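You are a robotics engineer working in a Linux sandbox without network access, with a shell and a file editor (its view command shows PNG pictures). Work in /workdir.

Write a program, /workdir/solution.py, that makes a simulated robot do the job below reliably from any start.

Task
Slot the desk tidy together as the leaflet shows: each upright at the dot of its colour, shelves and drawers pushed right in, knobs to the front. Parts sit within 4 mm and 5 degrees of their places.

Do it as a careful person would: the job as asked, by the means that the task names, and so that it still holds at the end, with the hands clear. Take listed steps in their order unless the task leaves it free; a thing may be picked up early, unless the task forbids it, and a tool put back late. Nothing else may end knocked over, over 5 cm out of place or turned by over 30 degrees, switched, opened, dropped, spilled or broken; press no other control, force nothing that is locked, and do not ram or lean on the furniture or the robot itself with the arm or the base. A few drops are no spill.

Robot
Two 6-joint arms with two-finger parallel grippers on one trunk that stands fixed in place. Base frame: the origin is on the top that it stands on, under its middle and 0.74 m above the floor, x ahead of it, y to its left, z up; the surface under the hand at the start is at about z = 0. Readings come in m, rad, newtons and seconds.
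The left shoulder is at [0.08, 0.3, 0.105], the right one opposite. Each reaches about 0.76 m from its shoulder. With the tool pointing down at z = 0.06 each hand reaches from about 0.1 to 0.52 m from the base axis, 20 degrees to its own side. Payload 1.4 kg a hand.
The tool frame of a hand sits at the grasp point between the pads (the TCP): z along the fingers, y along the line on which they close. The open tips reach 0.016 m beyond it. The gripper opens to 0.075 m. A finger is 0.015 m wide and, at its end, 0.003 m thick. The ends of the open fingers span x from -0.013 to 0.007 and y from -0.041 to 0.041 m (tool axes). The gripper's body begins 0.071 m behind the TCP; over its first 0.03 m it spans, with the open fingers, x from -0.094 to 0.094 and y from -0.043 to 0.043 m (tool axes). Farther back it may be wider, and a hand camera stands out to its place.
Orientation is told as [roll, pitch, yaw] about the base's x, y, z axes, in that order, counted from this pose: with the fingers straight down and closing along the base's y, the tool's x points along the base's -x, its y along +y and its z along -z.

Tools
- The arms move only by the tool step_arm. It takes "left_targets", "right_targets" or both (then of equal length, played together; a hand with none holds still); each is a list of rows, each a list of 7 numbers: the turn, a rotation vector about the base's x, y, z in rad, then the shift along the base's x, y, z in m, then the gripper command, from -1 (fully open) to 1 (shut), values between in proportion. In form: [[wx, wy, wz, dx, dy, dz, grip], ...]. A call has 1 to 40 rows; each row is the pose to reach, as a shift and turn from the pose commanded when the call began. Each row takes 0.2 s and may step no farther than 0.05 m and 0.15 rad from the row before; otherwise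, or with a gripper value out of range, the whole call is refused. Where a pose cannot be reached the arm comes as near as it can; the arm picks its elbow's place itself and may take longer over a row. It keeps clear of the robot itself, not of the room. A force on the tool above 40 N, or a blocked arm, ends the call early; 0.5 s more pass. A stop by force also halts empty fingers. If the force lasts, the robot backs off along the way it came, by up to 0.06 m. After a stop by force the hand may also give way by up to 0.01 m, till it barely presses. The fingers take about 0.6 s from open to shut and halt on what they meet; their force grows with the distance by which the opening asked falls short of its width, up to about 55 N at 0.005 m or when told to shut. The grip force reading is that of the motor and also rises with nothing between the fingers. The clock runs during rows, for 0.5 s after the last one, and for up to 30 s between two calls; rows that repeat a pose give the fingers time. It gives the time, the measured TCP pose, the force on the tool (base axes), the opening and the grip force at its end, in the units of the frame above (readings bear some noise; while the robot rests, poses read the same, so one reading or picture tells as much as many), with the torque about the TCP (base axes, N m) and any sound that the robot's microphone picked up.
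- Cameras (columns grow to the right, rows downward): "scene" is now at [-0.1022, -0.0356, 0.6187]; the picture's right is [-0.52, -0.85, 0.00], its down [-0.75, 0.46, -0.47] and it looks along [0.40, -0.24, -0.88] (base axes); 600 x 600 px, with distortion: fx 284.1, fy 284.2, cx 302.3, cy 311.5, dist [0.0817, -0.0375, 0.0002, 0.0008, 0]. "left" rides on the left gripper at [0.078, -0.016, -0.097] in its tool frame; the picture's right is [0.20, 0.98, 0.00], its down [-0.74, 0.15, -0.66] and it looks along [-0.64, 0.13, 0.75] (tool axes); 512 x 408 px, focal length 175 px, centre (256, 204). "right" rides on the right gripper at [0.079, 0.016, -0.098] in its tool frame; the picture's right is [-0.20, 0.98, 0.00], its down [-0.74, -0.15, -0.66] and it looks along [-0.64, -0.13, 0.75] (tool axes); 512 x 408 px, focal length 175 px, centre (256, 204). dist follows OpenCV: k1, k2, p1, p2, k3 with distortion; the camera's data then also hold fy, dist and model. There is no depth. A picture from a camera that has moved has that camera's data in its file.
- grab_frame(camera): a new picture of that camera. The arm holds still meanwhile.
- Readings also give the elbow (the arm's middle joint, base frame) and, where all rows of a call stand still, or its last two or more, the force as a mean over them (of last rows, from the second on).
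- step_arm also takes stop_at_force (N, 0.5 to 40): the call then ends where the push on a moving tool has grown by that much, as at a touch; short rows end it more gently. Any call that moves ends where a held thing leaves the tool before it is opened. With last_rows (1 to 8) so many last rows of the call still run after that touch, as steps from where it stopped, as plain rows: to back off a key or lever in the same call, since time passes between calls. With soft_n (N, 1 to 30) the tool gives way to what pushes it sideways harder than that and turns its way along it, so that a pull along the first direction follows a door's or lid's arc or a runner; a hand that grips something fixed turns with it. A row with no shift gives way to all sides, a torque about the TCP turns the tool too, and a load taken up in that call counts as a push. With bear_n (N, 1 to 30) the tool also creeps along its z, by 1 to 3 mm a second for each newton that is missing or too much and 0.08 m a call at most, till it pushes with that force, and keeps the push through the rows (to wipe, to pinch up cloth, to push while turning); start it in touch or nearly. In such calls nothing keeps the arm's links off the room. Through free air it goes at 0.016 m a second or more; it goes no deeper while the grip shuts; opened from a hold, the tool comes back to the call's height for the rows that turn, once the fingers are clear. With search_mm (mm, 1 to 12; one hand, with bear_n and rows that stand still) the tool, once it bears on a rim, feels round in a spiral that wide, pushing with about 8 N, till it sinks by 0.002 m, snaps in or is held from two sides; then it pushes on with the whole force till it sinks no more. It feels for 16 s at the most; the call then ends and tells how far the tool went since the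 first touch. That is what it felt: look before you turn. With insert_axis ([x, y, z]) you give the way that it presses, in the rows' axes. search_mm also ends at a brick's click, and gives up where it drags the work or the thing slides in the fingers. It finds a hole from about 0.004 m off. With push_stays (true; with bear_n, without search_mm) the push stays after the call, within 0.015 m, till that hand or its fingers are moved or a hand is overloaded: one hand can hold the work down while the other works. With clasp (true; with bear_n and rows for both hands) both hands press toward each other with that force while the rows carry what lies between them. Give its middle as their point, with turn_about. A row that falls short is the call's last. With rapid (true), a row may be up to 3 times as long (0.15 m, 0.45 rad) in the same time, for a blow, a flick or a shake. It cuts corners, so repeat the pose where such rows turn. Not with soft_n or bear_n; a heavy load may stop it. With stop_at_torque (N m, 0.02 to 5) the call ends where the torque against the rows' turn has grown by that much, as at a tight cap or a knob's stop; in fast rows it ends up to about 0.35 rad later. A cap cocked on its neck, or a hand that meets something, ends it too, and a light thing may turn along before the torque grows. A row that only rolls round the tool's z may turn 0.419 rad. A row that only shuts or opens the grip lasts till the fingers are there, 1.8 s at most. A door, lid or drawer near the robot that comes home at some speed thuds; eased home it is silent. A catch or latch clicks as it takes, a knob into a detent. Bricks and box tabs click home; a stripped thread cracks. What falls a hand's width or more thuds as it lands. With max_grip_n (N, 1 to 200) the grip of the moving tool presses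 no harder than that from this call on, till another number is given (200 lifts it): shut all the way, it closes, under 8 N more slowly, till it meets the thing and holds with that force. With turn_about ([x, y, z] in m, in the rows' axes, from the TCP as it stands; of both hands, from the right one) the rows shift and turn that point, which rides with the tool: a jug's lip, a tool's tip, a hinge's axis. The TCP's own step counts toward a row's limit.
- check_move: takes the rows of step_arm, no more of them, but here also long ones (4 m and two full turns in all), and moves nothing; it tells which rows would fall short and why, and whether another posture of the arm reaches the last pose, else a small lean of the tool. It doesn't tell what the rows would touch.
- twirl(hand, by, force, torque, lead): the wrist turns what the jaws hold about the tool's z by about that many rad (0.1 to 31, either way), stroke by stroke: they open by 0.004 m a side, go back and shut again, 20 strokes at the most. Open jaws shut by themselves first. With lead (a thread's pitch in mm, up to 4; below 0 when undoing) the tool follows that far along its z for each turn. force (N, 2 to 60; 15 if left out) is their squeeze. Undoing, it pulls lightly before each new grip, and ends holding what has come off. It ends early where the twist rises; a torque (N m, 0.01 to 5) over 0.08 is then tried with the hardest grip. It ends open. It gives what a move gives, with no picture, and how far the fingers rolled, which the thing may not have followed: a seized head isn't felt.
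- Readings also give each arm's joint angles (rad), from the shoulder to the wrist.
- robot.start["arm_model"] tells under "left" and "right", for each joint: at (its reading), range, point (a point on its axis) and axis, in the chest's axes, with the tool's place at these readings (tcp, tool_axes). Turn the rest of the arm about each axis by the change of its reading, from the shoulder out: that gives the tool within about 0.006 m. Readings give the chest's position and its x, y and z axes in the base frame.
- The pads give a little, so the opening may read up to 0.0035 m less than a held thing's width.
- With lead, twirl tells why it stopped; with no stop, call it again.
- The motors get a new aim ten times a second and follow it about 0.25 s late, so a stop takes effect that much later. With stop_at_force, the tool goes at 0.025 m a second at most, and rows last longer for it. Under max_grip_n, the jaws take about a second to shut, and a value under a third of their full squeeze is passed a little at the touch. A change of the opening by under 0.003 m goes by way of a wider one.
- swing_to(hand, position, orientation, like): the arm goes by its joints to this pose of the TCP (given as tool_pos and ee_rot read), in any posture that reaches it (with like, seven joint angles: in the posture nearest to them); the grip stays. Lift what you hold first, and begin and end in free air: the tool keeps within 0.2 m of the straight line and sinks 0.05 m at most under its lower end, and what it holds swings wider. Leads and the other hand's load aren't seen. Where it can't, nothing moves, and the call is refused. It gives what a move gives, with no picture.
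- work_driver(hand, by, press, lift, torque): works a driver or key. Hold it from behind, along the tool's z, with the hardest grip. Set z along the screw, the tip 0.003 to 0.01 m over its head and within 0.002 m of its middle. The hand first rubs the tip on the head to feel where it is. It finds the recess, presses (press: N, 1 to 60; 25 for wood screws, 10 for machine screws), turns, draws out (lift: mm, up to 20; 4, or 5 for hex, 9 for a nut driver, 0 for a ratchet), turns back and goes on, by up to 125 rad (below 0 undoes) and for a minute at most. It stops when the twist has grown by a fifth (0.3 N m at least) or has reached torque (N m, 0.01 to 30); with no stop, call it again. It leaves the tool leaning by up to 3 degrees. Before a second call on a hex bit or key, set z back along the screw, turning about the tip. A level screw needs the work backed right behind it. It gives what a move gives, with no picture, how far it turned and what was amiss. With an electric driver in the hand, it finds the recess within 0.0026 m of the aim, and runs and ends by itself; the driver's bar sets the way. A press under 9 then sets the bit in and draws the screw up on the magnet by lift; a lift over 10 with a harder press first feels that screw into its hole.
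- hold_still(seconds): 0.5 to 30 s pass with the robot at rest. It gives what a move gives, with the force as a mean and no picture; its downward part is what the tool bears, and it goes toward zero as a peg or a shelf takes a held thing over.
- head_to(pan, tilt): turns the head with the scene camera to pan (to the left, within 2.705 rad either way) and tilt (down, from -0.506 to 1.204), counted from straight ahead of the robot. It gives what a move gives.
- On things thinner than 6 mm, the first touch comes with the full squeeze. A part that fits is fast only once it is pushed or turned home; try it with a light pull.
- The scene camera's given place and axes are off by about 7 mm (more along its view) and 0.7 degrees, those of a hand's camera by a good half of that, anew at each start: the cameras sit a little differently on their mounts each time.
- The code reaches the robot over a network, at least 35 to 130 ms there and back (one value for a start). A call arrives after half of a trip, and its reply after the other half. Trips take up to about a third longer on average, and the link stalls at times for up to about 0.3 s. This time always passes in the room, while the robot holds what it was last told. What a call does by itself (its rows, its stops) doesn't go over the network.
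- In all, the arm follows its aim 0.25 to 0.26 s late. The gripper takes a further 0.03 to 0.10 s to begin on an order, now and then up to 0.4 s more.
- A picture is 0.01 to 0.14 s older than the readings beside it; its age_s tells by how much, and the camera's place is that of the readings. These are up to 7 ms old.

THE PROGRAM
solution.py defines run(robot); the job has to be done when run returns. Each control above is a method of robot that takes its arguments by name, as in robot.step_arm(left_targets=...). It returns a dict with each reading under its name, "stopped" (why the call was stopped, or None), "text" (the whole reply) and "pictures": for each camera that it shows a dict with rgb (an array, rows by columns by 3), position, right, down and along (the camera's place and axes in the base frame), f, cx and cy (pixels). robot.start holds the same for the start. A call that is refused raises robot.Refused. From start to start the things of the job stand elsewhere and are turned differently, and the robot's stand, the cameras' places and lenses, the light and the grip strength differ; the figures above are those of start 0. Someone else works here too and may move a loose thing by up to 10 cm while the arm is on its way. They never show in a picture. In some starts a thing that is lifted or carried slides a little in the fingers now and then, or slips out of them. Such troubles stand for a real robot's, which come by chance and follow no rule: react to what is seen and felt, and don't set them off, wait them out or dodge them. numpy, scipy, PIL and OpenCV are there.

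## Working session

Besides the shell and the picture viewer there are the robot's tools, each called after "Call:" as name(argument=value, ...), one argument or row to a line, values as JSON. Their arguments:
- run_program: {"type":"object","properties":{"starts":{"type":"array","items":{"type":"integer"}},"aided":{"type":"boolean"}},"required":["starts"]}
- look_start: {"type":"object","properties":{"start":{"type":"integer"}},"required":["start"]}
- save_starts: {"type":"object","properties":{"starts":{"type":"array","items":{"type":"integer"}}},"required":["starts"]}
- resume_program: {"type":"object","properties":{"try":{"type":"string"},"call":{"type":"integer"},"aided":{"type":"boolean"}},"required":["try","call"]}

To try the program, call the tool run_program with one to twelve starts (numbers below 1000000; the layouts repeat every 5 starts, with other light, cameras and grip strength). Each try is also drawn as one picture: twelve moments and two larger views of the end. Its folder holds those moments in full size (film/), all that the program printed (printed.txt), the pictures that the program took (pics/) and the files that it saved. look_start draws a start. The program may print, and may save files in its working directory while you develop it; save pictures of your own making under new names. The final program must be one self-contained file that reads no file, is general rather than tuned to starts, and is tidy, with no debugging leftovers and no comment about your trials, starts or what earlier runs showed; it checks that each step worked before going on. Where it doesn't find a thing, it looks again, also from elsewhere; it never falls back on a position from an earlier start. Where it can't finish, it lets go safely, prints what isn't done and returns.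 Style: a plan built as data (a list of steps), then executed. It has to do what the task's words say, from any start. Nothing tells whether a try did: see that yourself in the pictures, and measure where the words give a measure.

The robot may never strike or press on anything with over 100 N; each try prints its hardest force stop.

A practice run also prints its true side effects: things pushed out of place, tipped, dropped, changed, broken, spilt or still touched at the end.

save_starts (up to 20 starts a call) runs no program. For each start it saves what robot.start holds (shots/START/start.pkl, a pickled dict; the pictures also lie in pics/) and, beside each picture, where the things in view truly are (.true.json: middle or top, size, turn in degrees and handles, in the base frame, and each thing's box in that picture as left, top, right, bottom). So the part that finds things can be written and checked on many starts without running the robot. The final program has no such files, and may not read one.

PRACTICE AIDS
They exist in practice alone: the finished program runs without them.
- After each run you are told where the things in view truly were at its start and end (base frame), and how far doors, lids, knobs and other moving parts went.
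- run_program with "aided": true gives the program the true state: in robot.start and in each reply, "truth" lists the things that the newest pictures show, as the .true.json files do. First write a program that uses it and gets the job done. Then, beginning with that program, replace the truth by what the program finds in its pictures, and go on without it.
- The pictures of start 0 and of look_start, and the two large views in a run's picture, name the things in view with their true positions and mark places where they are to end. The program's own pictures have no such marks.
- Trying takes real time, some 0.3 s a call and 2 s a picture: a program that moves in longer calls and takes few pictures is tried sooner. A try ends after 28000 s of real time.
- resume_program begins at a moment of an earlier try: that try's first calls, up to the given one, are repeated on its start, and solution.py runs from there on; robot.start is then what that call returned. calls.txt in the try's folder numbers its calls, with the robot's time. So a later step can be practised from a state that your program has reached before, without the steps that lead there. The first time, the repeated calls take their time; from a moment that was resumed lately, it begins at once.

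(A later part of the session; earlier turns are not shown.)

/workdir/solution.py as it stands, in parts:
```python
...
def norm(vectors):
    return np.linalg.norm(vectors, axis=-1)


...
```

Call:
run_program(
  starts=[112,118,119,176,225,117,123,124,181,235,122,128],
)

```text
start 112: the program ran to its end; ended at 1789 s after 809 calls; force stops 0; side effects: none; picture: runs/038_start112/film.png
truly, at the start (base frame, m): desk tidy base middle [0.248, 0.089, 0.01], turned -84.0 degrees; red-dot upright middle [0.199, -0.124, 0.077], turned -88.0 degrees; yellow-dot upright middle [0.202, -0.2, 0.077], turned -88.0 degrees; green-dot upright middle [0.197, -0.086, 0.077], turned -88.0 degrees; blue-dot upright middle [0.2, -0.162, 0.077], turned -88.0 degrees; back board middle [0.452, 0.361, 0.065], turned -94.0 degrees; panda rail middle [0.416, 0.364, 0.039], turned -94.0 degrees; lemon panel middle [0.38, 0.366, 0.042], turned -94.0 degrees; small shelf board middle [0.232, 0.453, 0.017], turned -85.0 degrees; small shelf board middle [0.24, 0.366, 0.017], turned -85.0 degrees; small shelf board middle [0.248, 0.278, 0.017], turned -85.0 degrees; pink mini drawer middle [0.224, -0.276, 0.018], turned -92.0 degrees; green mini drawer middle [0.199, -0.367, 0.018], turned -89.0 degrees; purple mini drawer middle [0.362, -0.252, 0.018], turned -83.0 degrees; long board holder middle [0.416, 0.364, 0.01], turned -94.0 degrees; shelf rest middle [0.24, 0.366, 0.007], turned -85.0 degrees
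truly, at the end (base frame, m): desk tidy base middle [0.37, 0.076, 0.01], turned -89.0 degrees; red-dot upright middle [0.366, 0.172, 0.077], turned -89.0 degrees; yellow-dot upright middle [0.367, 0.112, 0.077], turned -89.0 degrees; green-dot upright middle [0.368, 0.039, 0.077], turned -89.0 degrees; blue-dot upright middle [0.369, -0.021, 0.077], turned -89.0 degrees; back board middle [0.416, 0.077, 0.065], turned -89.0 degrees; panda rail middle [0.395, 0.076, 0.154], turned -89.0 degrees; lemon panel middle [0.33, 0.074, 0.057], turned -89.0 degrees; small shelf board middle [0.366, 0.142, 0.061], turned -89.0 degrees; small shelf board middle [0.369, 0.009, 0.106], turned -89.0 degrees; small shelf board middle [0.369, 0.009, 0.061], turned -89.0 degrees; pink mini drawer middle [0.362, 0.141, 0.038], turned -89.0 degrees; green mini drawer middle [0.364, 0.009, 0.038], turned -89.0 degrees; purple mini drawer middle [0.363, 0.008, 0.082], turned -89.0 degrees
The desk tidy is together.

start 118: the program ran to its end; ended at 1871 s after 869 calls; force stops 0; side effects: none; picture: runs/038_start118/film.png
truly, at the start (base frame, m): desk tidy base middle [0.247, 0.114, 0.01], turned -91.0 degrees; red-dot upright middle [0.227, -0.102, 0.077], turned -73.0 degrees; yellow-dot upright middle [0.249, -0.175, 0.077], turned -73.0 degrees; green-dot upright middle [0.216, -0.065, 0.077], turned -73.0 degrees; blue-dot upright middle [0.238, -0.138, 0.077], turned -73.0 degrees; back board middle [0.457, 0.387, 0.065], turned -90.0 degrees; panda rail middle [0.421, 0.387, 0.039], turned -90.0 degrees; lemon panel middle [0.385, 0.387, 0.042], turned -90.0 degrees; small shelf board middle [0.203, 0.491, 0.017], turned -77.0 degrees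; small shelf board middle [0.223, 0.405, 0.017], turned -77.0 degrees; small shelf board middle [0.244, 0.32, 0.017], turned -77.0 degrees; pink mini drawer middle [0.22, -0.269, 0.018], turned -87.0 degrees; green mini drawer middle [0.197, -0.368, 0.018], turned -118.0 degrees; purple mini drawer middle [0.405, -0.18, 0.018], turned -102.0 degrees; long board holder middle [0.421, 0.387, 0.01], turned -90.0 degrees; shelf rest middle [0.223, 0.405, 0.007], turned -77.0 degrees
truly, at the end (base frame, m): desk tidy base middle [0.25, 0.164, 0.01], turned -7.0 degrees; red-dot upright middle [0.153, 0.172, 0.077], turned -7.0 degrees; yellow-dot upright middle [0.213, 0.165, 0.077], turned -7.0 degrees; green-dot upright middle [0.286, 0.157, 0.077], turned -6.0 degrees; blue-dot upright middle [0.345, 0.15, 0.077], turned -6.0 degrees; back board middle [0.255, 0.209, 0.065], turned -6.0 degrees; panda rail middle [0.253, 0.189, 0.154], turned -7.0 degrees; lemon panel middle [0.245, 0.124, 0.057], turned -7.0 degrees; small shelf board middle [0.183, 0.169, 0.061], turned -6.0 degrees; small shelf board middle [0.315, 0.154, 0.106], turned -7.0 degrees; pink mini drawer middle [0.182, 0.164, 0.038], turned -7.0 degrees; green mini drawer middle [0.315, 0.149, 0.038], turned -6.0 degrees; purple mini drawer middle [0.316, 0.149, 0.082], turned -7.0 degrees
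The desk tidy is together.

start 119: the program ran to its end; ended at 1915 s after 815 calls; force stops 0; side effects: none; picture: runs/038_start119/film.png
truly, at the start (base frame, m): desk tidy base middle [0.259, 0.105, 0.01], turned -112.0 degrees; red-dot upright middle [0.136, -0.113, 0.077], turned -68.0 degrees; yellow-dot upright middle [0.164, -0.184, 0.077], turned -68.0 degrees; green-dot upright middle [0.122, -0.078, 0.077], turned -68.0 degrees; blue-dot upright middle [0.15, -0.148, 0.077], turned -68.0 degrees; back board middle [0.42, 0.414, 0.065], turned -75.0 degrees; panda rail middle [0.386, 0.404, 0.039], turned -75.0 degrees; lemon panel middle [0.351, 0.395, 0.042], turned -75.0 degrees; small shelf board middle [0.209, 0.471, 0.017], turned -101.0 degrees; small shelf board middle [0.192, 0.385, 0.017], turned -101.0 degrees; small shelf board middle [0.175, 0.298, 0.017], turned -101.0 degrees; pink mini drawer middle [0.237, -0.275, 0.018], turned -94.0 degrees; green mini drawer middle [0.254, -0.379, 0.018], turned -55.0 degrees; purple mini drawer middle [0.48, -0.176, 0.018], turned -73.0 degrees; long board holder middle [0.386, 0.404, 0.01], turned -75.0 degrees; desk tidy leaflet middle [0.61, 0.181, 0.133], turned -86.0 degrees
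truly, at the end (base frame, m): desk tidy base middle [0.34, 0.079, 0.01], turned -75.0 degrees; red-dot upright middle [0.312, 0.171, 0.077], turned -75.0 degrees; yellow-dot upright middle [0.328, 0.113, 0.077], turned -75.0 degrees; green-dot upright middle [0.347, 0.043, 0.077], turned -75.0 degrees; blue-dot upright middle [0.363, -0.015, 0.077], turned -74.0 degrees; back board middle [0.384, 0.091, 0.065], turned -75.0 degrees; panda rail middle [0.365, 0.085, 0.154], turned -75.0 degrees; lemon panel middle [0.302, 0.069, 0.057], turned -75.0 degrees; small shelf board middle [0.32, 0.142, 0.061], turned -75.0 degrees; small shelf board middle [0.355, 0.015, 0.061], turned -75.0 degrees; small shelf board middle [0.355, 0.014, 0.106], turned -75.0 degrees; pink mini drawer middle [0.316, 0.14, 0.038], turned -75.0 degrees; green mini drawer middle [0.35, 0.012, 0.038], turned -74.0 degrees; purple mini drawer middle [0.348, 0.012, 0.082], turned -74.0 degrees
The desk tidy is together.

start 176: the program ran to its end; ended at 2130 s after 1071 calls; force stops 0; side effects: none; picture: runs/038_start176/film.png
truly, at the start (base frame, m): desk tidy base middle [0.297, 0.102, 0.01], turned -74.0 degrees; red-dot upright middle [0.307, -0.114, 0.077], turned -65.0 degrees; yellow-dot upright middle [0.34, -0.183, 0.077], turned -65.0 degrees; green-dot upright middle [0.292, -0.08, 0.077], turned -65.0 degrees; blue-dot upright middle [0.323, -0.149, 0.077], turned -65.0 degrees; back board middle [0.423, 0.403, 0.065], turned -89.0 degrees; panda rail middle [0.387, 0.402, 0.039], turned -89.0 degrees; lemon panel middle [0.351, 0.402, 0.042], turned -89.0 degrees; small shelf board middle [0.163, 0.462, 0.017], turned -69.0 degrees; small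 shelf board middle [0.194, 0.38, 0.017], turned -69.0 degrees; small shelf board middle [0.225, 0.297, 0.017], turned -69.0 degrees; pink mini drawer middle [0.205, -0.274, 0.018], turned -92.0 degrees; green mini drawer middle [0.276, -0.393, 0.018], turned -54.0 degrees; purple mini drawer middle [0.416, -0.303, 0.018], turned -103.0 degrees; long board holder middle [0.387, 0.402, 0.01], turned -89.0 degrees; short board holder middle [0.318, -0.13, 0.01], turned -65.0 degrees
truly, at the end (base frame, m): desk tidy base middle [0.294, 0.149, 0.01], turned 0.0 degrees; red-dot upright middle [0.198, 0.147, 0.077], turned 0.0 degrees; yellow-dot upright middle [0.258, 0.146, 0.077], turned 0.0 degrees; green-dot upright middle [0.331, 0.146, 0.077], turned 0.0 degrees; blue-dot upright middle [0.391, 0.145, 0.077], turned 0.0 degrees; back board middle [0.295, 0.195, 0.065], turned 0.0 degrees; panda rail middle [0.295, 0.174, 0.154], turned 0.0 degrees; lemon panel middle [0.293, 0.109, 0.057], turned 0.0 degrees; small shelf board middle [0.36, 0.146, 0.106], turned 0.0 degrees; small shelf board middle [0.228, 0.147, 0.061], turned 0.0 degrees; pink mini drawer middle [0.227, 0.142, 0.038], turned 0.0 degrees; green mini drawer middle [0.36, 0.14, 0.038], turned 0.0 degrees; purple mini drawer middle [0.361, 0.141, 0.082], turned 0.0 degrees
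Trying again to push in the left shelf: the right arm was stopped on its way.
Trying again to push in the left shelf: the shelf 3 does not go in.
The desk tidy is together.

start 225: the program ran to its end; ended at 1661 s after 831 calls; force stops 0; side effects: none; picture: runs/038_start225/film.png
truly, at the start (base frame, m): desk tidy base middle [0.257, -0.309, 0.01], turned -95.0 degrees; red-dot upright middle [0.324, -0.507, 0.077], turned -90.0 degrees; yellow-dot upright middle [0.324, -0.583, 0.077], turned -90.0 degrees; green-dot upright middle [0.324, -0.469, 0.077], turned -90.0 degrees; blue-dot upright middle [0.324, -0.545, 0.077], turned -90.0 degrees; back board middle [0.456, -0.064, 0.065], turned -93.0 degrees; panda rail middle [0.42, -0.063, 0.039], turned -93.0 degrees; lemon panel middle [0.384, -0.061, 0.042], turned -93.0 degrees; small shelf board middle [0.134, 0.071, 0.017], turned -65.0 degrees; small shelf board middle [0.171, -0.009, 0.017], turned -65.0 degrees; small shelf board middle [0.209, -0.088, 0.017], turned -65.0 degrees; pink mini drawer middle [0.18, -0.607, 0.018], turned -117.0 degrees; green mini drawer middle [0.194, -0.76, 0.018], turned -120.0 degrees; purple mini drawer middle [0.452, -0.693, 0.018], turned -85.0 degrees; short board holder middle [0.327, -0.526, 0.01], turned -90.0 degrees; long board holder middle [0.42, -0.063, 0.01], turned -93.0 degrees
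truly, at the end (base frame, m): desk tidy base middle [0.321, -0.372, 0.01], turned -173.0 degrees; red-dot upright middle [0.417, -0.358, 0.077], turned -173.0 degrees; yellow-dot upright middle [0.357, -0.365, 0.077], turned -173.0 degrees; green-dot upright middle [0.285, -0.374, 0.077], turned -173.0 degrees; blue-dot upright middle [0.225, -0.381, 0.077], turned -173.0 degrees; back board middle [0.327, -0.418, 0.065], turned -173.0 degrees; panda rail middle [0.325, -0.397, 0.154], turned -173.0 degrees; lemon panel middle [0.317, -0.333, 0.057], turned -173.0 degrees; small shelf board middle [0.256, -0.378, 0.106], turned -173.0 degrees; small shelf board middle [0.255, -0.378, 0.061], turned -173.0 degrees; small shelf board middle [0.387, -0.362, 0.061], turned -173.0 degrees; pink mini drawer middle [0.386, -0.357, 0.038], turned -173.0 degrees; green mini drawer middle [0.255, -0.373, 0.038], turned -173.0 degrees; purple mini drawer middle [0.255, -0.372, 0.082], turned -174.0 degrees
The desk tidy is together.

start 117: the program ran to its end; ended at 1663 s after 830 calls; force stops 0; side effects: none; picture: runs/038_start117/film.png
truly, at the start (base frame, m): desk tidy base middle [0.248, 0.089, 0.01], turned -84.0 degrees; red-dot upright middle [0.199, -0.124, 0.077], turned -88.0 degrees; yellow-dot upright middle [0.202, -0.2, 0.077], turned -88.0 degrees; green-dot upright middle [0.197, -0.086, 0.077], turned -88.0 degrees; blue-dot upright middle [0.2, -0.162, 0.077], turned -88.0 degrees; back board middle [0.452, 0.361, 0.065], turned -94.0 degrees; panda rail middle [0.416, 0.364, 0.039], turned -94.0 degrees; lemon panel middle [0.38, 0.366, 0.042], turned -94.0 degrees; small shelf board middle [0.232, 0.453, 0.017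], turned -85.0 degrees; small shelf board middle [0.24, 0.366, 0.017], turned -85.0 degrees; small shelf board middle [0.248, 0.278, 0.017], turned -85.0 degrees; pink mini drawer middle [0.224, -0.276, 0.018], turned -92.0 degrees; green mini drawer middle [0.199, -0.367, 0.018], turned -89.0 degrees; purple mini drawer middle [0.362, -0.252, 0.018], turned -83.0 degrees; long board holder middle [0.416, 0.364, 0.01], turned -94.0 degrees; shelf rest middle [0.24, 0.366, 0.007], turned -85.0 degrees
truly, at the end (base frame, m): desk tidy base middle [0.376, 0.076, 0.01], turned -92.0 degrees; red-dot upright middle [0.376, 0.172, 0.077], turned -92.0 degrees; yellow-dot upright middle [0.374, 0.112, 0.077], turned -92.0 degrees; green-dot upright middle [0.372, 0.039, 0.077], turned -92.0 degrees; blue-dot upright middle [0.371, -0.021, 0.077], turned -92.0 degrees; back board middle [0.422, 0.074, 0.065], turned -92.0 degrees; panda rail middle [0.401, 0.075, 0.154], turned -92.0 degrees; lemon panel middle [0.336, 0.077, 0.057], turned -92.0 degrees; small shelf board middle [0.375, 0.142, 0.061], turned -92.0 degrees; small shelf board middle [0.371, 0.009, 0.106], turned -92.0 degrees; small shelf board middle [0.372, 0.009, 0.061], turned -92.0 degrees; pink mini drawer middle [0.37, 0.141, 0.038], turned -92.0 degrees; green mini drawer middle [0.365, 0.009, 0.038], turned -91.0 degrees; purple mini drawer middle [0.366, 0.01, 0.082], turned -92.0 degrees
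The desk tidy is together.

start 123: the program ran to its end; ended at 1773 s after 845 calls; force stops 0; side effects: none; picture: runs/038_start123/film.png
truly, at the start (base frame, m): desk tidy base middle [0.247, 0.114, 0.01], turned -91.0 degrees; red-dot upright middle [0.227, -0.102, 0.077], turned -73.0 degrees; yellow-dot upright middle [0.249, -0.175, 0.077], turned -73.0 degrees; green-dot upright middle [0.216, -0.065, 0.077], turned -73.0 degrees; blue-dot upright middle [0.238, -0.138, 0.077], turned -73.0 degrees; back board middle [0.457, 0.387, 0.065], turned -90.0 degrees; panda rail middle [0.421, 0.387, 0.039], turned -90.0 degrees; lemon panel middle [0.385, 0.387, 0.042], turned -90.0 degrees; small shelf board middle [0.203, 0.491, 0.017], turned -77.0 degrees; small shelf board middle [0.223, 0.405, 0.017], turned -77.0 degrees; small shelf board middle [0.244, 0.32, 0.017], turned -77.0 degrees; pink mini drawer middle [0.22, -0.269, 0.018], turned -87.0 degrees; green mini drawer middle [0.197, -0.368, 0.018], turned -118.0 degrees; purple mini drawer middle [0.405, -0.18, 0.018], turned -102.0 degrees; long board holder middle [0.421, 0.387, 0.01], turned -90.0 degrees; shelf rest middle [0.223, 0.405, 0.007], turned -77.0 degrees
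truly, at the end (base frame, m): desk tidy base middle [0.268, 0.16, 0.01], turned -14.0 degrees; red-dot upright middle [0.174, 0.182, 0.077], turned -14.0 degrees; yellow-dot upright middle [0.232, 0.167, 0.077], turned -14.0 degrees; green-dot upright middle [0.303, 0.148, 0.077], turned -15.0 degrees; blue-dot upright middle [0.361, 0.133, 0.077], turned -14.0 degrees; back board middle [0.28, 0.204, 0.065], turned -14.0 degrees; panda rail middle [0.274, 0.185, 0.154], turned -14.0 degrees; lemon panel middle [0.258, 0.122, 0.057], turned -15.0 degrees; small shelf board middle [0.203, 0.174, 0.061], turned -14.0 degrees; small shelf board middle [0.332, 0.141, 0.106], turned -14.0 degrees; pink mini drawer middle [0.202, 0.169, 0.038], turned -14.0 degrees; green mini drawer middle [0.331, 0.136, 0.038], turned -14.0 degrees; purple mini drawer middle [0.331, 0.135, 0.082], turned -15.0 degrees
The desk tidy is together.

start 124: the program ran to its end; ended at 2049 s after 911 calls; force stops 0; side effects: none; picture: runs/038_start124/film.png
truly, at the start (base frame, m): desk tidy base middle [0.259, 0.105, 0.01], turned -112.0 degrees; red-dot upright middle [0.136, -0.113, 0.077], turned -68.0 degrees; yellow-dot upright middle [0.164, -0.184, 0.077], turned -68.0 degrees; green-dot upright middle [0.122, -0.078, 0.077], turned -68.0 degrees; blue-dot upright middle [0.15, -0.148, 0.077], turned -68.0 degrees; back board middle [0.42, 0.413, 0.065], turned -75.0 degrees; panda rail middle [0.386, 0.404, 0.039], turned -75.0 degrees; lemon panel middle [0.351, 0.395, 0.042], turned -75.0 degrees; small shelf board middle [0.209, 0.471, 0.017], turned -101.0 degrees; small shelf board middle [0.192, 0.385, 0.017], turned -101.0 degrees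; small shelf board middle [0.175, 0.298, 0.017], turned -101.0 degrees; pink mini drawer middle [0.237, -0.275, 0.018], turned -94.0 degrees; green mini drawer middle [0.254, -0.379, 0.018], turned -55.0 degrees; purple mini drawer middle [0.48, -0.176, 0.018], turned -73.0 degrees; long board holder middle [0.386, 0.404, 0.01], turned -75.0 degrees; desk tidy leaflet middle [0.61, 0.181, 0.133], turned -86.0 degrees
truly, at the end (base frame, m): desk tidy base middle [0.348, 0.065, 0.01], turned -71.0 degrees; red-dot upright middle [0.314, 0.155, 0.077], turned -71.0 degrees; yellow-dot upright middle [0.333, 0.098, 0.077], turned -71.0 degrees; green-dot upright middle [0.357, 0.029, 0.077], turned -71.0 degrees; blue-dot upright middle [0.376, -0.028, 0.077], turned -71.0 degrees; back board middle [0.391, 0.079, 0.065], turned -71.0 degrees; panda rail middle [0.372, 0.073, 0.154], turned -71.0 degrees; lemon panel middle [0.31, 0.052, 0.057], turned -71.0 degrees; small shelf board middle [0.324, 0.127, 0.061], turned -71.0 degrees; small shelf board middle [0.367, 0.001, 0.061], turned -71.0 degrees; small shelf board middle [0.367, 0.001, 0.106], turned -71.0 degrees; pink mini drawer middle [0.319, 0.126, 0.038], turned -71.0 degrees; green mini drawer middle [0.362, 0.0, 0.038], turned -71.0 degrees; purple mini drawer middle [0.361, 0.0, 0.082], turned -72.0 degrees
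The desk tidy is together.

start 181: the program ran to its end; ended at 1765 s after 843 calls; force stops 0; side effects: none; picture: runs/038_start181/film.png
truly, at the start (base frame, m): desk tidy base middle [0.297, 0.102, 0.01], turned -74.0 degrees; red-dot upright middle [0.307, -0.114, 0.077], turned -65.0 degrees; yellow-dot upright middle [0.34, -0.183, 0.077], turned -65.0 degrees; green-dot upright middle [0.292, -0.08, 0.077], turned -65.0 degrees; blue-dot upright middle [0.323, -0.149, 0.077], turned -65.0 degrees; back board middle [0.423, 0.403, 0.065], turned -89.0 degrees; panda rail middle [0.387, 0.402, 0.039], turned -89.0 degrees; lemon panel middle [0.351, 0.402, 0.042], turned -89.0 degrees; small shelf board middle [0.163, 0.462, 0.017], turned -69.0 degrees; small shelf board middle [0.194, 0.38, 0.017], turned -69.0 degrees; small shelf board middle [0.225, 0.297, 0.017], turned -69.0 degrees; pink mini drawer middle [0.205, -0.274, 0.018], turned -92.0 degrees; green mini drawer middle [0.276, -0.393, 0.018], turned -54.0 degrees; purple mini drawer middle [0.416, -0.303, 0.018], turned -103.0 degrees; long board holder middle [0.387, 0.402, 0.01], turned -89.0 degrees; short board holder middle [0.318, -0.13, 0.01], turned -65.0 degrees
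truly, at the end (base frame, m): desk tidy base middle [0.299, 0.148, 0.01], turned 0.0 degrees; red-dot upright middle [0.203, 0.146, 0.077], turned 0.0 degrees; yellow-dot upright middle [0.263, 0.146, 0.077], turned 0.0 degrees; green-dot upright middle [0.336, 0.145, 0.077], turned -1.0 degrees; blue-dot upright middle [0.396, 0.144, 0.077], turned 0.0 degrees; back board middle [0.299, 0.194, 0.065], turned 0.0 degrees; panda rail middle [0.299, 0.173, 0.154], turned 0.0 degrees; lemon panel middle [0.299, 0.108, 0.057], turned 0.0 degrees; small shelf board middle [0.365, 0.145, 0.106], turned 0.0 degrees; small shelf board middle [0.233, 0.146, 0.061], turned 0.0 degrees; pink mini drawer middle [0.232, 0.141, 0.038], turned 0.0 degrees; green mini drawer middle [0.366, 0.14, 0.038], turned 0.0 degrees; purple mini drawer middle [0.366, 0.138, 0.082], turned 0.0 degrees
The desk tidy is together.

start 235: the program ran to its end; ended at 1862 s after 860 calls; force stops 0; side effects: none; picture: runs/038_start235/film.png
truly, at the start (base frame, m): desk tidy base middle [0.257, -0.309, 0.01], turned -95.0 degrees; red-dot upright middle [0.324, -0.507, 0.077], turned -90.0 degrees; yellow-dot upright middle [0.324, -0.583, 0.077], turned -90.0 degrees; green-dot upright middle [0.324, -0.468, 0.077], turned -90.0 degrees; blue-dot upright middle [0.324, -0.545, 0.077], turned -90.0 degrees; back board middle [0.456, -0.064, 0.065], turned -93.0 degrees; panda rail middle [0.42, -0.063, 0.039], turned -93.0 degrees; lemon panel middle [0.384, -0.061, 0.042], turned -93.0 degrees; small shelf board middle [0.134, 0.071, 0.017], turned -65.0 degrees; small shelf board middle [0.171, -0.009, 0.017], turned -65.0 degrees; small shelf board middle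 [0.209, -0.088, 0.017], turned -65.0 degrees; pink mini drawer middle [0.18, -0.607, 0.018], turned -117.0 degrees; green mini drawer middle [0.194, -0.76, 0.018], turned -120.0 degrees; purple mini drawer middle [0.452, -0.693, 0.018], turned -85.0 degrees; short board holder middle [0.327, -0.526, 0.01], turned -90.0 degrees; long board holder middle [0.42, -0.063, 0.01], turned -93.0 degrees
truly, at the end (base frame, m): desk tidy base middle [0.321, -0.367, 0.01], turned -172.0 degrees; red-dot upright middle [0.417, -0.352, 0.077], turned -173.0 degrees; yellow-dot upright middle [0.357, -0.36, 0.077], turned -172.0 degrees; green-dot upright middle [0.285, -0.369, 0.077], turned -173.0 degrees; blue-dot upright middle [0.225, -0.377, 0.077], turned -172.0 degrees; back board middle [0.328, -0.413, 0.065], turned -172.0 degrees; panda rail middle [0.325, -0.392, 0.154], turned -172.0 degrees; lemon panel middle [0.316, -0.328, 0.057], turned -173.0 degrees; small shelf board middle [0.256, -0.374, 0.106], turned -172.0 degrees; small shelf board middle [0.256, -0.374, 0.061], turned -172.0 degrees; small shelf board middle [0.388, -0.356, 0.061], turned -172.0 degrees; pink mini drawer middle [0.386, -0.349, 0.038], turned -172.0 degrees; green mini drawer middle [0.254, -0.369, 0.038], turned -171.0 degrees; purple mini drawer middle [0.254, -0.365, 0.082], turned -174.0 degrees
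The desk tidy is together.

start 122: the program ran to its end; ended at 1681 s after 853 calls; force stops 0; side effects: none; picture: runs/038_start122/film.png
truly, at the start (base frame, m): desk tidy base middle [0.248, 0.089, 0.01], turned -84.0 degrees; red-dot upright middle [0.199, -0.124, 0.077], turned -88.0 degrees; yellow-dot upright middle [0.202, -0.2, 0.077], turned -88.0 degrees; green-dot upright middle [0.197, -0.086, 0.077], turned -88.0 degrees; blue-dot upright middle [0.2, -0.162, 0.077], turned -88.0 degrees; back board middle [0.452, 0.361, 0.065], turned -94.0 degrees; panda rail middle [0.416, 0.364, 0.039], turned -94.0 degrees; lemon panel middle [0.38, 0.366, 0.042], turned -94.0 degrees; small shelf board middle [0.232, 0.453, 0.017], turned -85.0 degrees; small shelf board middle [0.24, 0.366, 0.017], turned -85.0 degrees; small shelf board middle [0.248, 0.278, 0.017], turned -85.0 degrees; pink mini drawer middle [0.224, -0.276, 0.018], turned -92.0 degrees; green mini drawer middle [0.199, -0.367, 0.018], turned -89.0 degrees; purple mini drawer middle [0.362, -0.252, 0.018], turned -83.0 degrees; long board holder middle [0.416, 0.364, 0.01], turned -94.0 degrees; shelf rest middle [0.24, 0.366, 0.007], turned -85.0 degrees
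truly, at the end (base frame, m): desk tidy base middle [0.28, 0.116, 0.01], turned -7.0 degrees; red-dot upright middle [0.184, 0.125, 0.077], turned -7.0 degrees; yellow-dot upright middle [0.244, 0.117, 0.077], turned -7.0 degrees; green-dot upright middle [0.316, 0.108, 0.077], turned -7.0 degrees; blue-dot upright middle [0.376, 0.101, 0.077], turned -7.0 degrees; back board middle [0.286, 0.161, 0.065], turned -7.0 degrees; panda rail middle [0.284, 0.14, 0.154], turned -7.0 degrees; lemon panel middle [0.275, 0.076, 0.057], turned -7.0 degrees; small shelf board middle [0.214, 0.121, 0.061], turned -7.0 degrees; small shelf board middle [0.346, 0.104, 0.106], turned -7.0 degrees; pink mini drawer middle [0.214, 0.116, 0.038], turned -7.0 degrees; green mini drawer middle [0.346, 0.099, 0.038], turned -7.0 degrees; purple mini drawer middle [0.347, 0.099, 0.082], turned -7.0 degrees
The desk tidy is together.

start 128: the program ran to its end; ended at 1787 s after 832 calls; force stops 0; side effects: none; picture: runs/038_start128/film.png
truly, at the start (base frame, m): desk tidy base middle [0.247, 0.114, 0.01], turned -91.0 degrees; red-dot upright middle [0.227, -0.102, 0.077], turned -73.0 degrees; yellow-dot upright middle [0.249, -0.175, 0.077], turned -73.0 degrees; green-dot upright middle [0.216, -0.065, 0.077], turned -73.0 degrees; blue-dot upright middle [0.238, -0.138, 0.077], turned -73.0 degrees; back board middle [0.457, 0.387, 0.065], turned -90.0 degrees; panda rail middle [0.421, 0.387, 0.039], turned -90.0 degrees; lemon panel middle [0.385, 0.387, 0.042], turned -90.0 degrees; small shelf board middle [0.203, 0.491, 0.017], turned -77.0 degrees; small shelf board middle [0.223, 0.405, 0.017], turned -77.0 degrees; small shelf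 board middle [0.244, 0.32, 0.017], turned -77.0 degrees; pink mini drawer middle [0.22, -0.269, 0.018], turned -87.0 degrees; green mini drawer middle [0.197, -0.368, 0.018], turned -118.0 degrees; purple mini drawer middle [0.405, -0.18, 0.018], turned -102.0 degrees; long board holder middle [0.421, 0.387, 0.01], turned -90.0 degrees; shelf rest middle [0.223, 0.405, 0.007], turned -77.0 degrees
truly, at the end (base frame, m): desk tidy base middle [0.246, 0.155, 0.01], turned -6.0 degrees; red-dot upright middle [0.15, 0.162, 0.077], turned -6.0 degrees; yellow-dot upright middle [0.21, 0.156, 0.077], turned -6.0 degrees; green-dot upright middle [0.282, 0.148, 0.077], turned -6.0 degrees; blue-dot upright middle [0.342, 0.141, 0.077], turned -6.0 degrees; back board middle [0.251, 0.2, 0.065], turned -6.0 degrees; panda rail middle [0.249, 0.18, 0.154], turned -6.0 degrees; lemon panel middle [0.242, 0.115, 0.057], turned -6.0 degrees; small shelf board middle [0.18, 0.159, 0.061], turned -6.0 degrees; small shelf board middle [0.312, 0.145, 0.106], turned -6.0 degrees; pink mini drawer middle [0.179, 0.154, 0.038], turned -6.0 degrees; green mini drawer middle [0.311, 0.14, 0.038], turned -7.0 degrees; purple mini drawer middle [0.312, 0.139, 0.082], turned -5.0 degrees
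The desk tidy is together.
```

```bash
cd /workdir; cmp solution.py /tmp/solution_037.py && echo same; cat > /tmp/m.py <<'EOF'
import numpy as np
# base, red, yellow, green, blue, board, rail, panel, [shelves], pink, green, purple  (x, y in mm)
D={112:[(370,76),(366,172),(367,112),(368,39),(369,-21),(416,77),(395,76),(330,74),[(366,142),(369,9),(369,9)],(362,141),(364,9),(363,8)],
118:[(250,164),(153,172),(213,165),(286,157),(345,150),(255,209),(253,189),(245,124),[(183,169),(315,154)],(182,164),(315,149),(316,149)],
119:[(340,79),(312,171),(328,113),(347,43),(363,-15),(384,91),(365,85),(302,69),[(320,142),(355,15),(355,14)],(316,140),(350,12),(348,12)],
176:[(294,149),(198,147),(258,146),(331,146),(391,145),(295,195),(295,174),(293,109),[(360,146),(228,147)],(227,142),(360,140),(361,141)],
225:[(321,-372),(417,-358),(357,-365),(285,-374),(225,-381),(327,-418),(325,-397),(317,-333),[(256,-378),(255,-378),(387,-362)],(386,-357),(255,-373),(255,-372)],
117:[(376,76),(376,172),(374,112),(372,39),(371,-21),(422,74),(401,75),(336,77),[(375,142),(371,9),(372,9)],(370,141),(365,9),(366,10)],
123:[(268,160),(174,182),(232,167),(303,148),(361,133),(280,204),(274,185),(258,122),[(203,174),(332,141)],(202,169),(331,136),(331,135)],
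124:[(348,65),(314,155),(333,98),(357,29),(376,-28),(391,79),(372,73),(310,52),[(324,127),(367,1),(367,1)],(319,126),(362,0),(361,0)],
181:[(299,148),(203,146),(263,146),(336,145),(396,144),(299,194),(299,173),(299,108),[(365,145),(233,146)],(232,141),(366,140),(366,138)],
235:[(321,-367),(417,-352),(357,-360),(285,-369),(225,-377),(328,-413),(325,-392),(316,-328),[(256,-374),(256,-374),(388,-356)],(386,-349),(254,-369),(254,-365)],
122:[(280,116),(184,125),(244,117),(316,108),(376,101),(286,161),(284,140),(275,76),[(214,121),(346,104)],(214,116),(346,99),(347,99)],
128:[(246,155),(150,162),(210,156),(282,148),(342,141),(251,200),(249,180),(242,115),[(180,159),(312,145)],(179,154),(311,140),(312,139)]}
N='red yellow green blue board rail panel'.split(); H=[(-96.5,-3),(-36.5,-3),(36.5,-3),(96.5,-3),(0,45.3),(0,25),(0,-39.3)]
for s,v in D.items():
    d=np.subtract(v[4],v[1]); a=np.arctan2(d[1],d[0]); R=np.array([[np.cos(a),np.sin(a)],[-np.sin(a),np.cos(a)]]); f=lambda p:R@np.subtract(p,v[0])
    e=[(n,f(p)-h) for n,p,h in zip(N,v[1:8],H)]+[('shelf',f(p)-(66.5*np.sign(f(p)[0]),-3)) for p in v[8]]+[(n,f(p)-h) for n,p,h in zip(('pink','mint','purple'),v[9:],((-66.5,-9),(66.5,-9),(66.5,-9)))]
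    print(s,[(n,round(float(np.linalg.norm(x)),1)) for n,x in sorted(e,key=lambda t:-np.linalg.norm(t[1]))[:2]])
EOF
python3 /tmp/m.py; timeout 40 python3 - <<'EOF'
import cv2, numpy as np, glob
ims=[]
for s in (118,176,123,181,122,128):
    fs=sorted((f for f in glob.glob(f'runs/038_start{s}/pics/*.png') if 'scene' not in f), key=lambda f:int(f.split('/')[-1].split('_')[0]))
    im=cv2.imread(fs[-1]); cv2.putText(im,str(s),(5,25),0,0.9,(0,255,255),2); ims.append(im)
cv2.imwrite('v/end38.png',np.vstack([np.hstack(ims[:3]),np.hstack(ims[3:])]))
EOF
```

```text
same
112 [('pink', 2.4), ('mint', 2.0)]
118 [('purple', 1.8), ('pink', 1.6)]
119 [('pink', 2.4), ('mint', 1.2)]
176 [('purple', 1.8), ('pink', 1.4)]
225 [('mint', 2.3), ('pink', 1.8)]
117 [('pink', 2.1), ('board', 1.1)]
123 [('mint', 1.8), ('purple', 1.1)]
124 [('mint', 1.5), ('pink', 1.2)]
181 [('mint', 1.8), ('pink', 1.4)]
235 [('mint', 2.3), ('shelf', 1.9)]
122 [('purple', 2.1), ('pink', 1.3)]
128 [('mint', 1.2), ('panel', 1.0)]
```

View /workdir/v/end38.png

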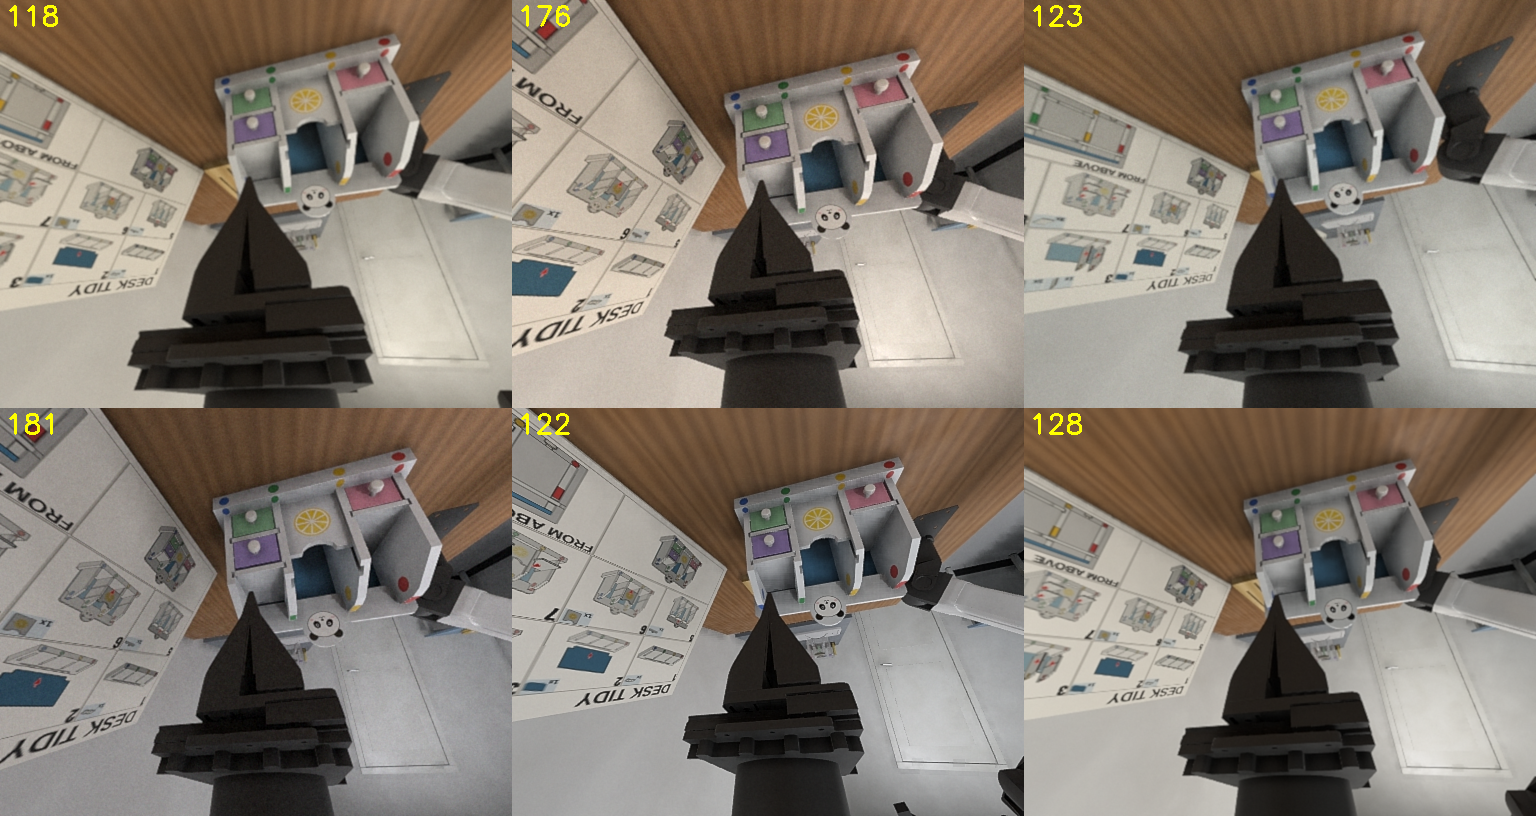

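View /workdir/runs/038_start176/film.png

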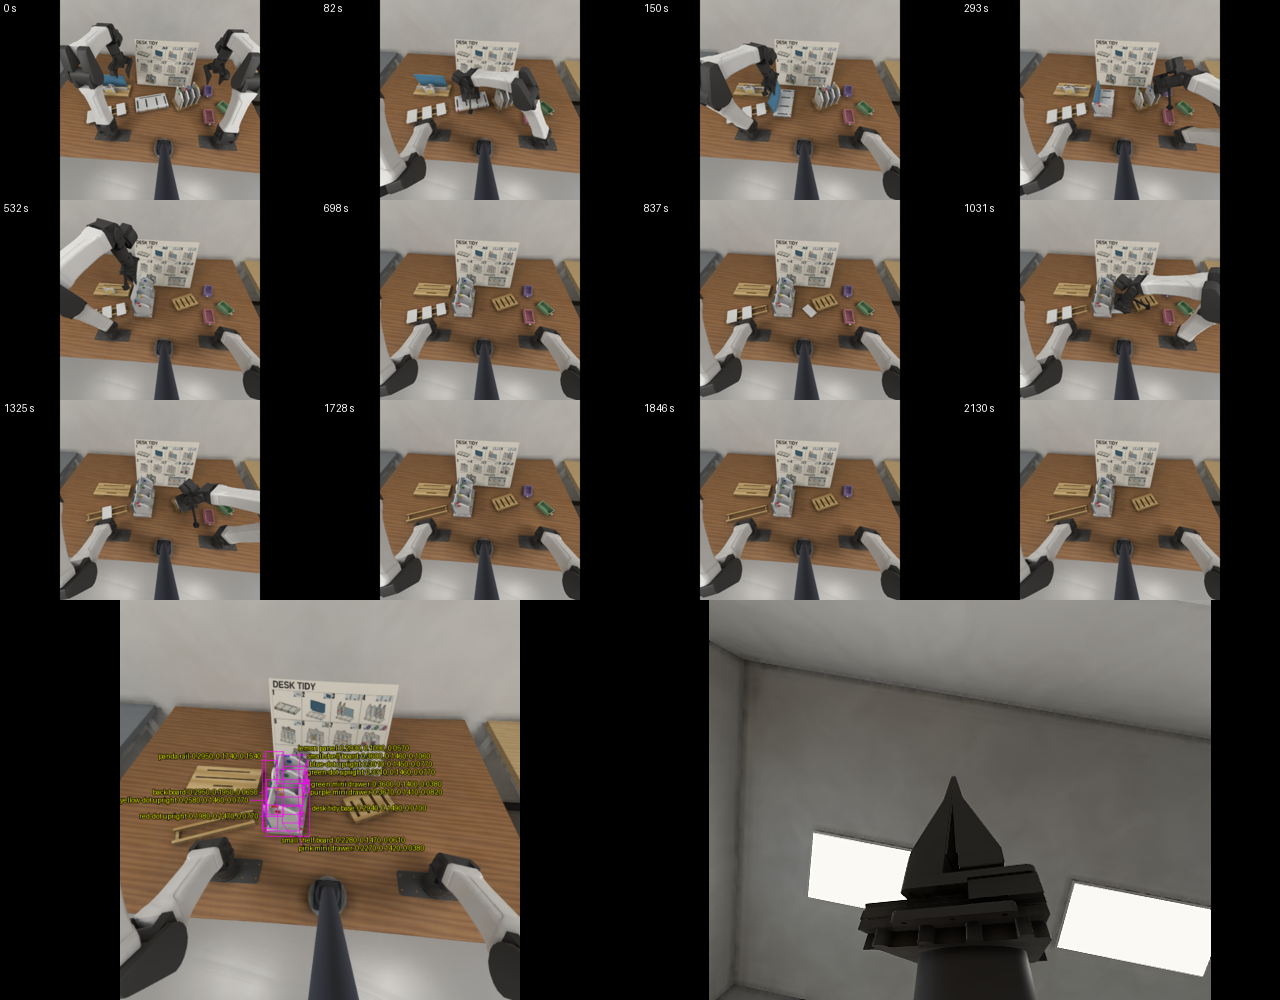

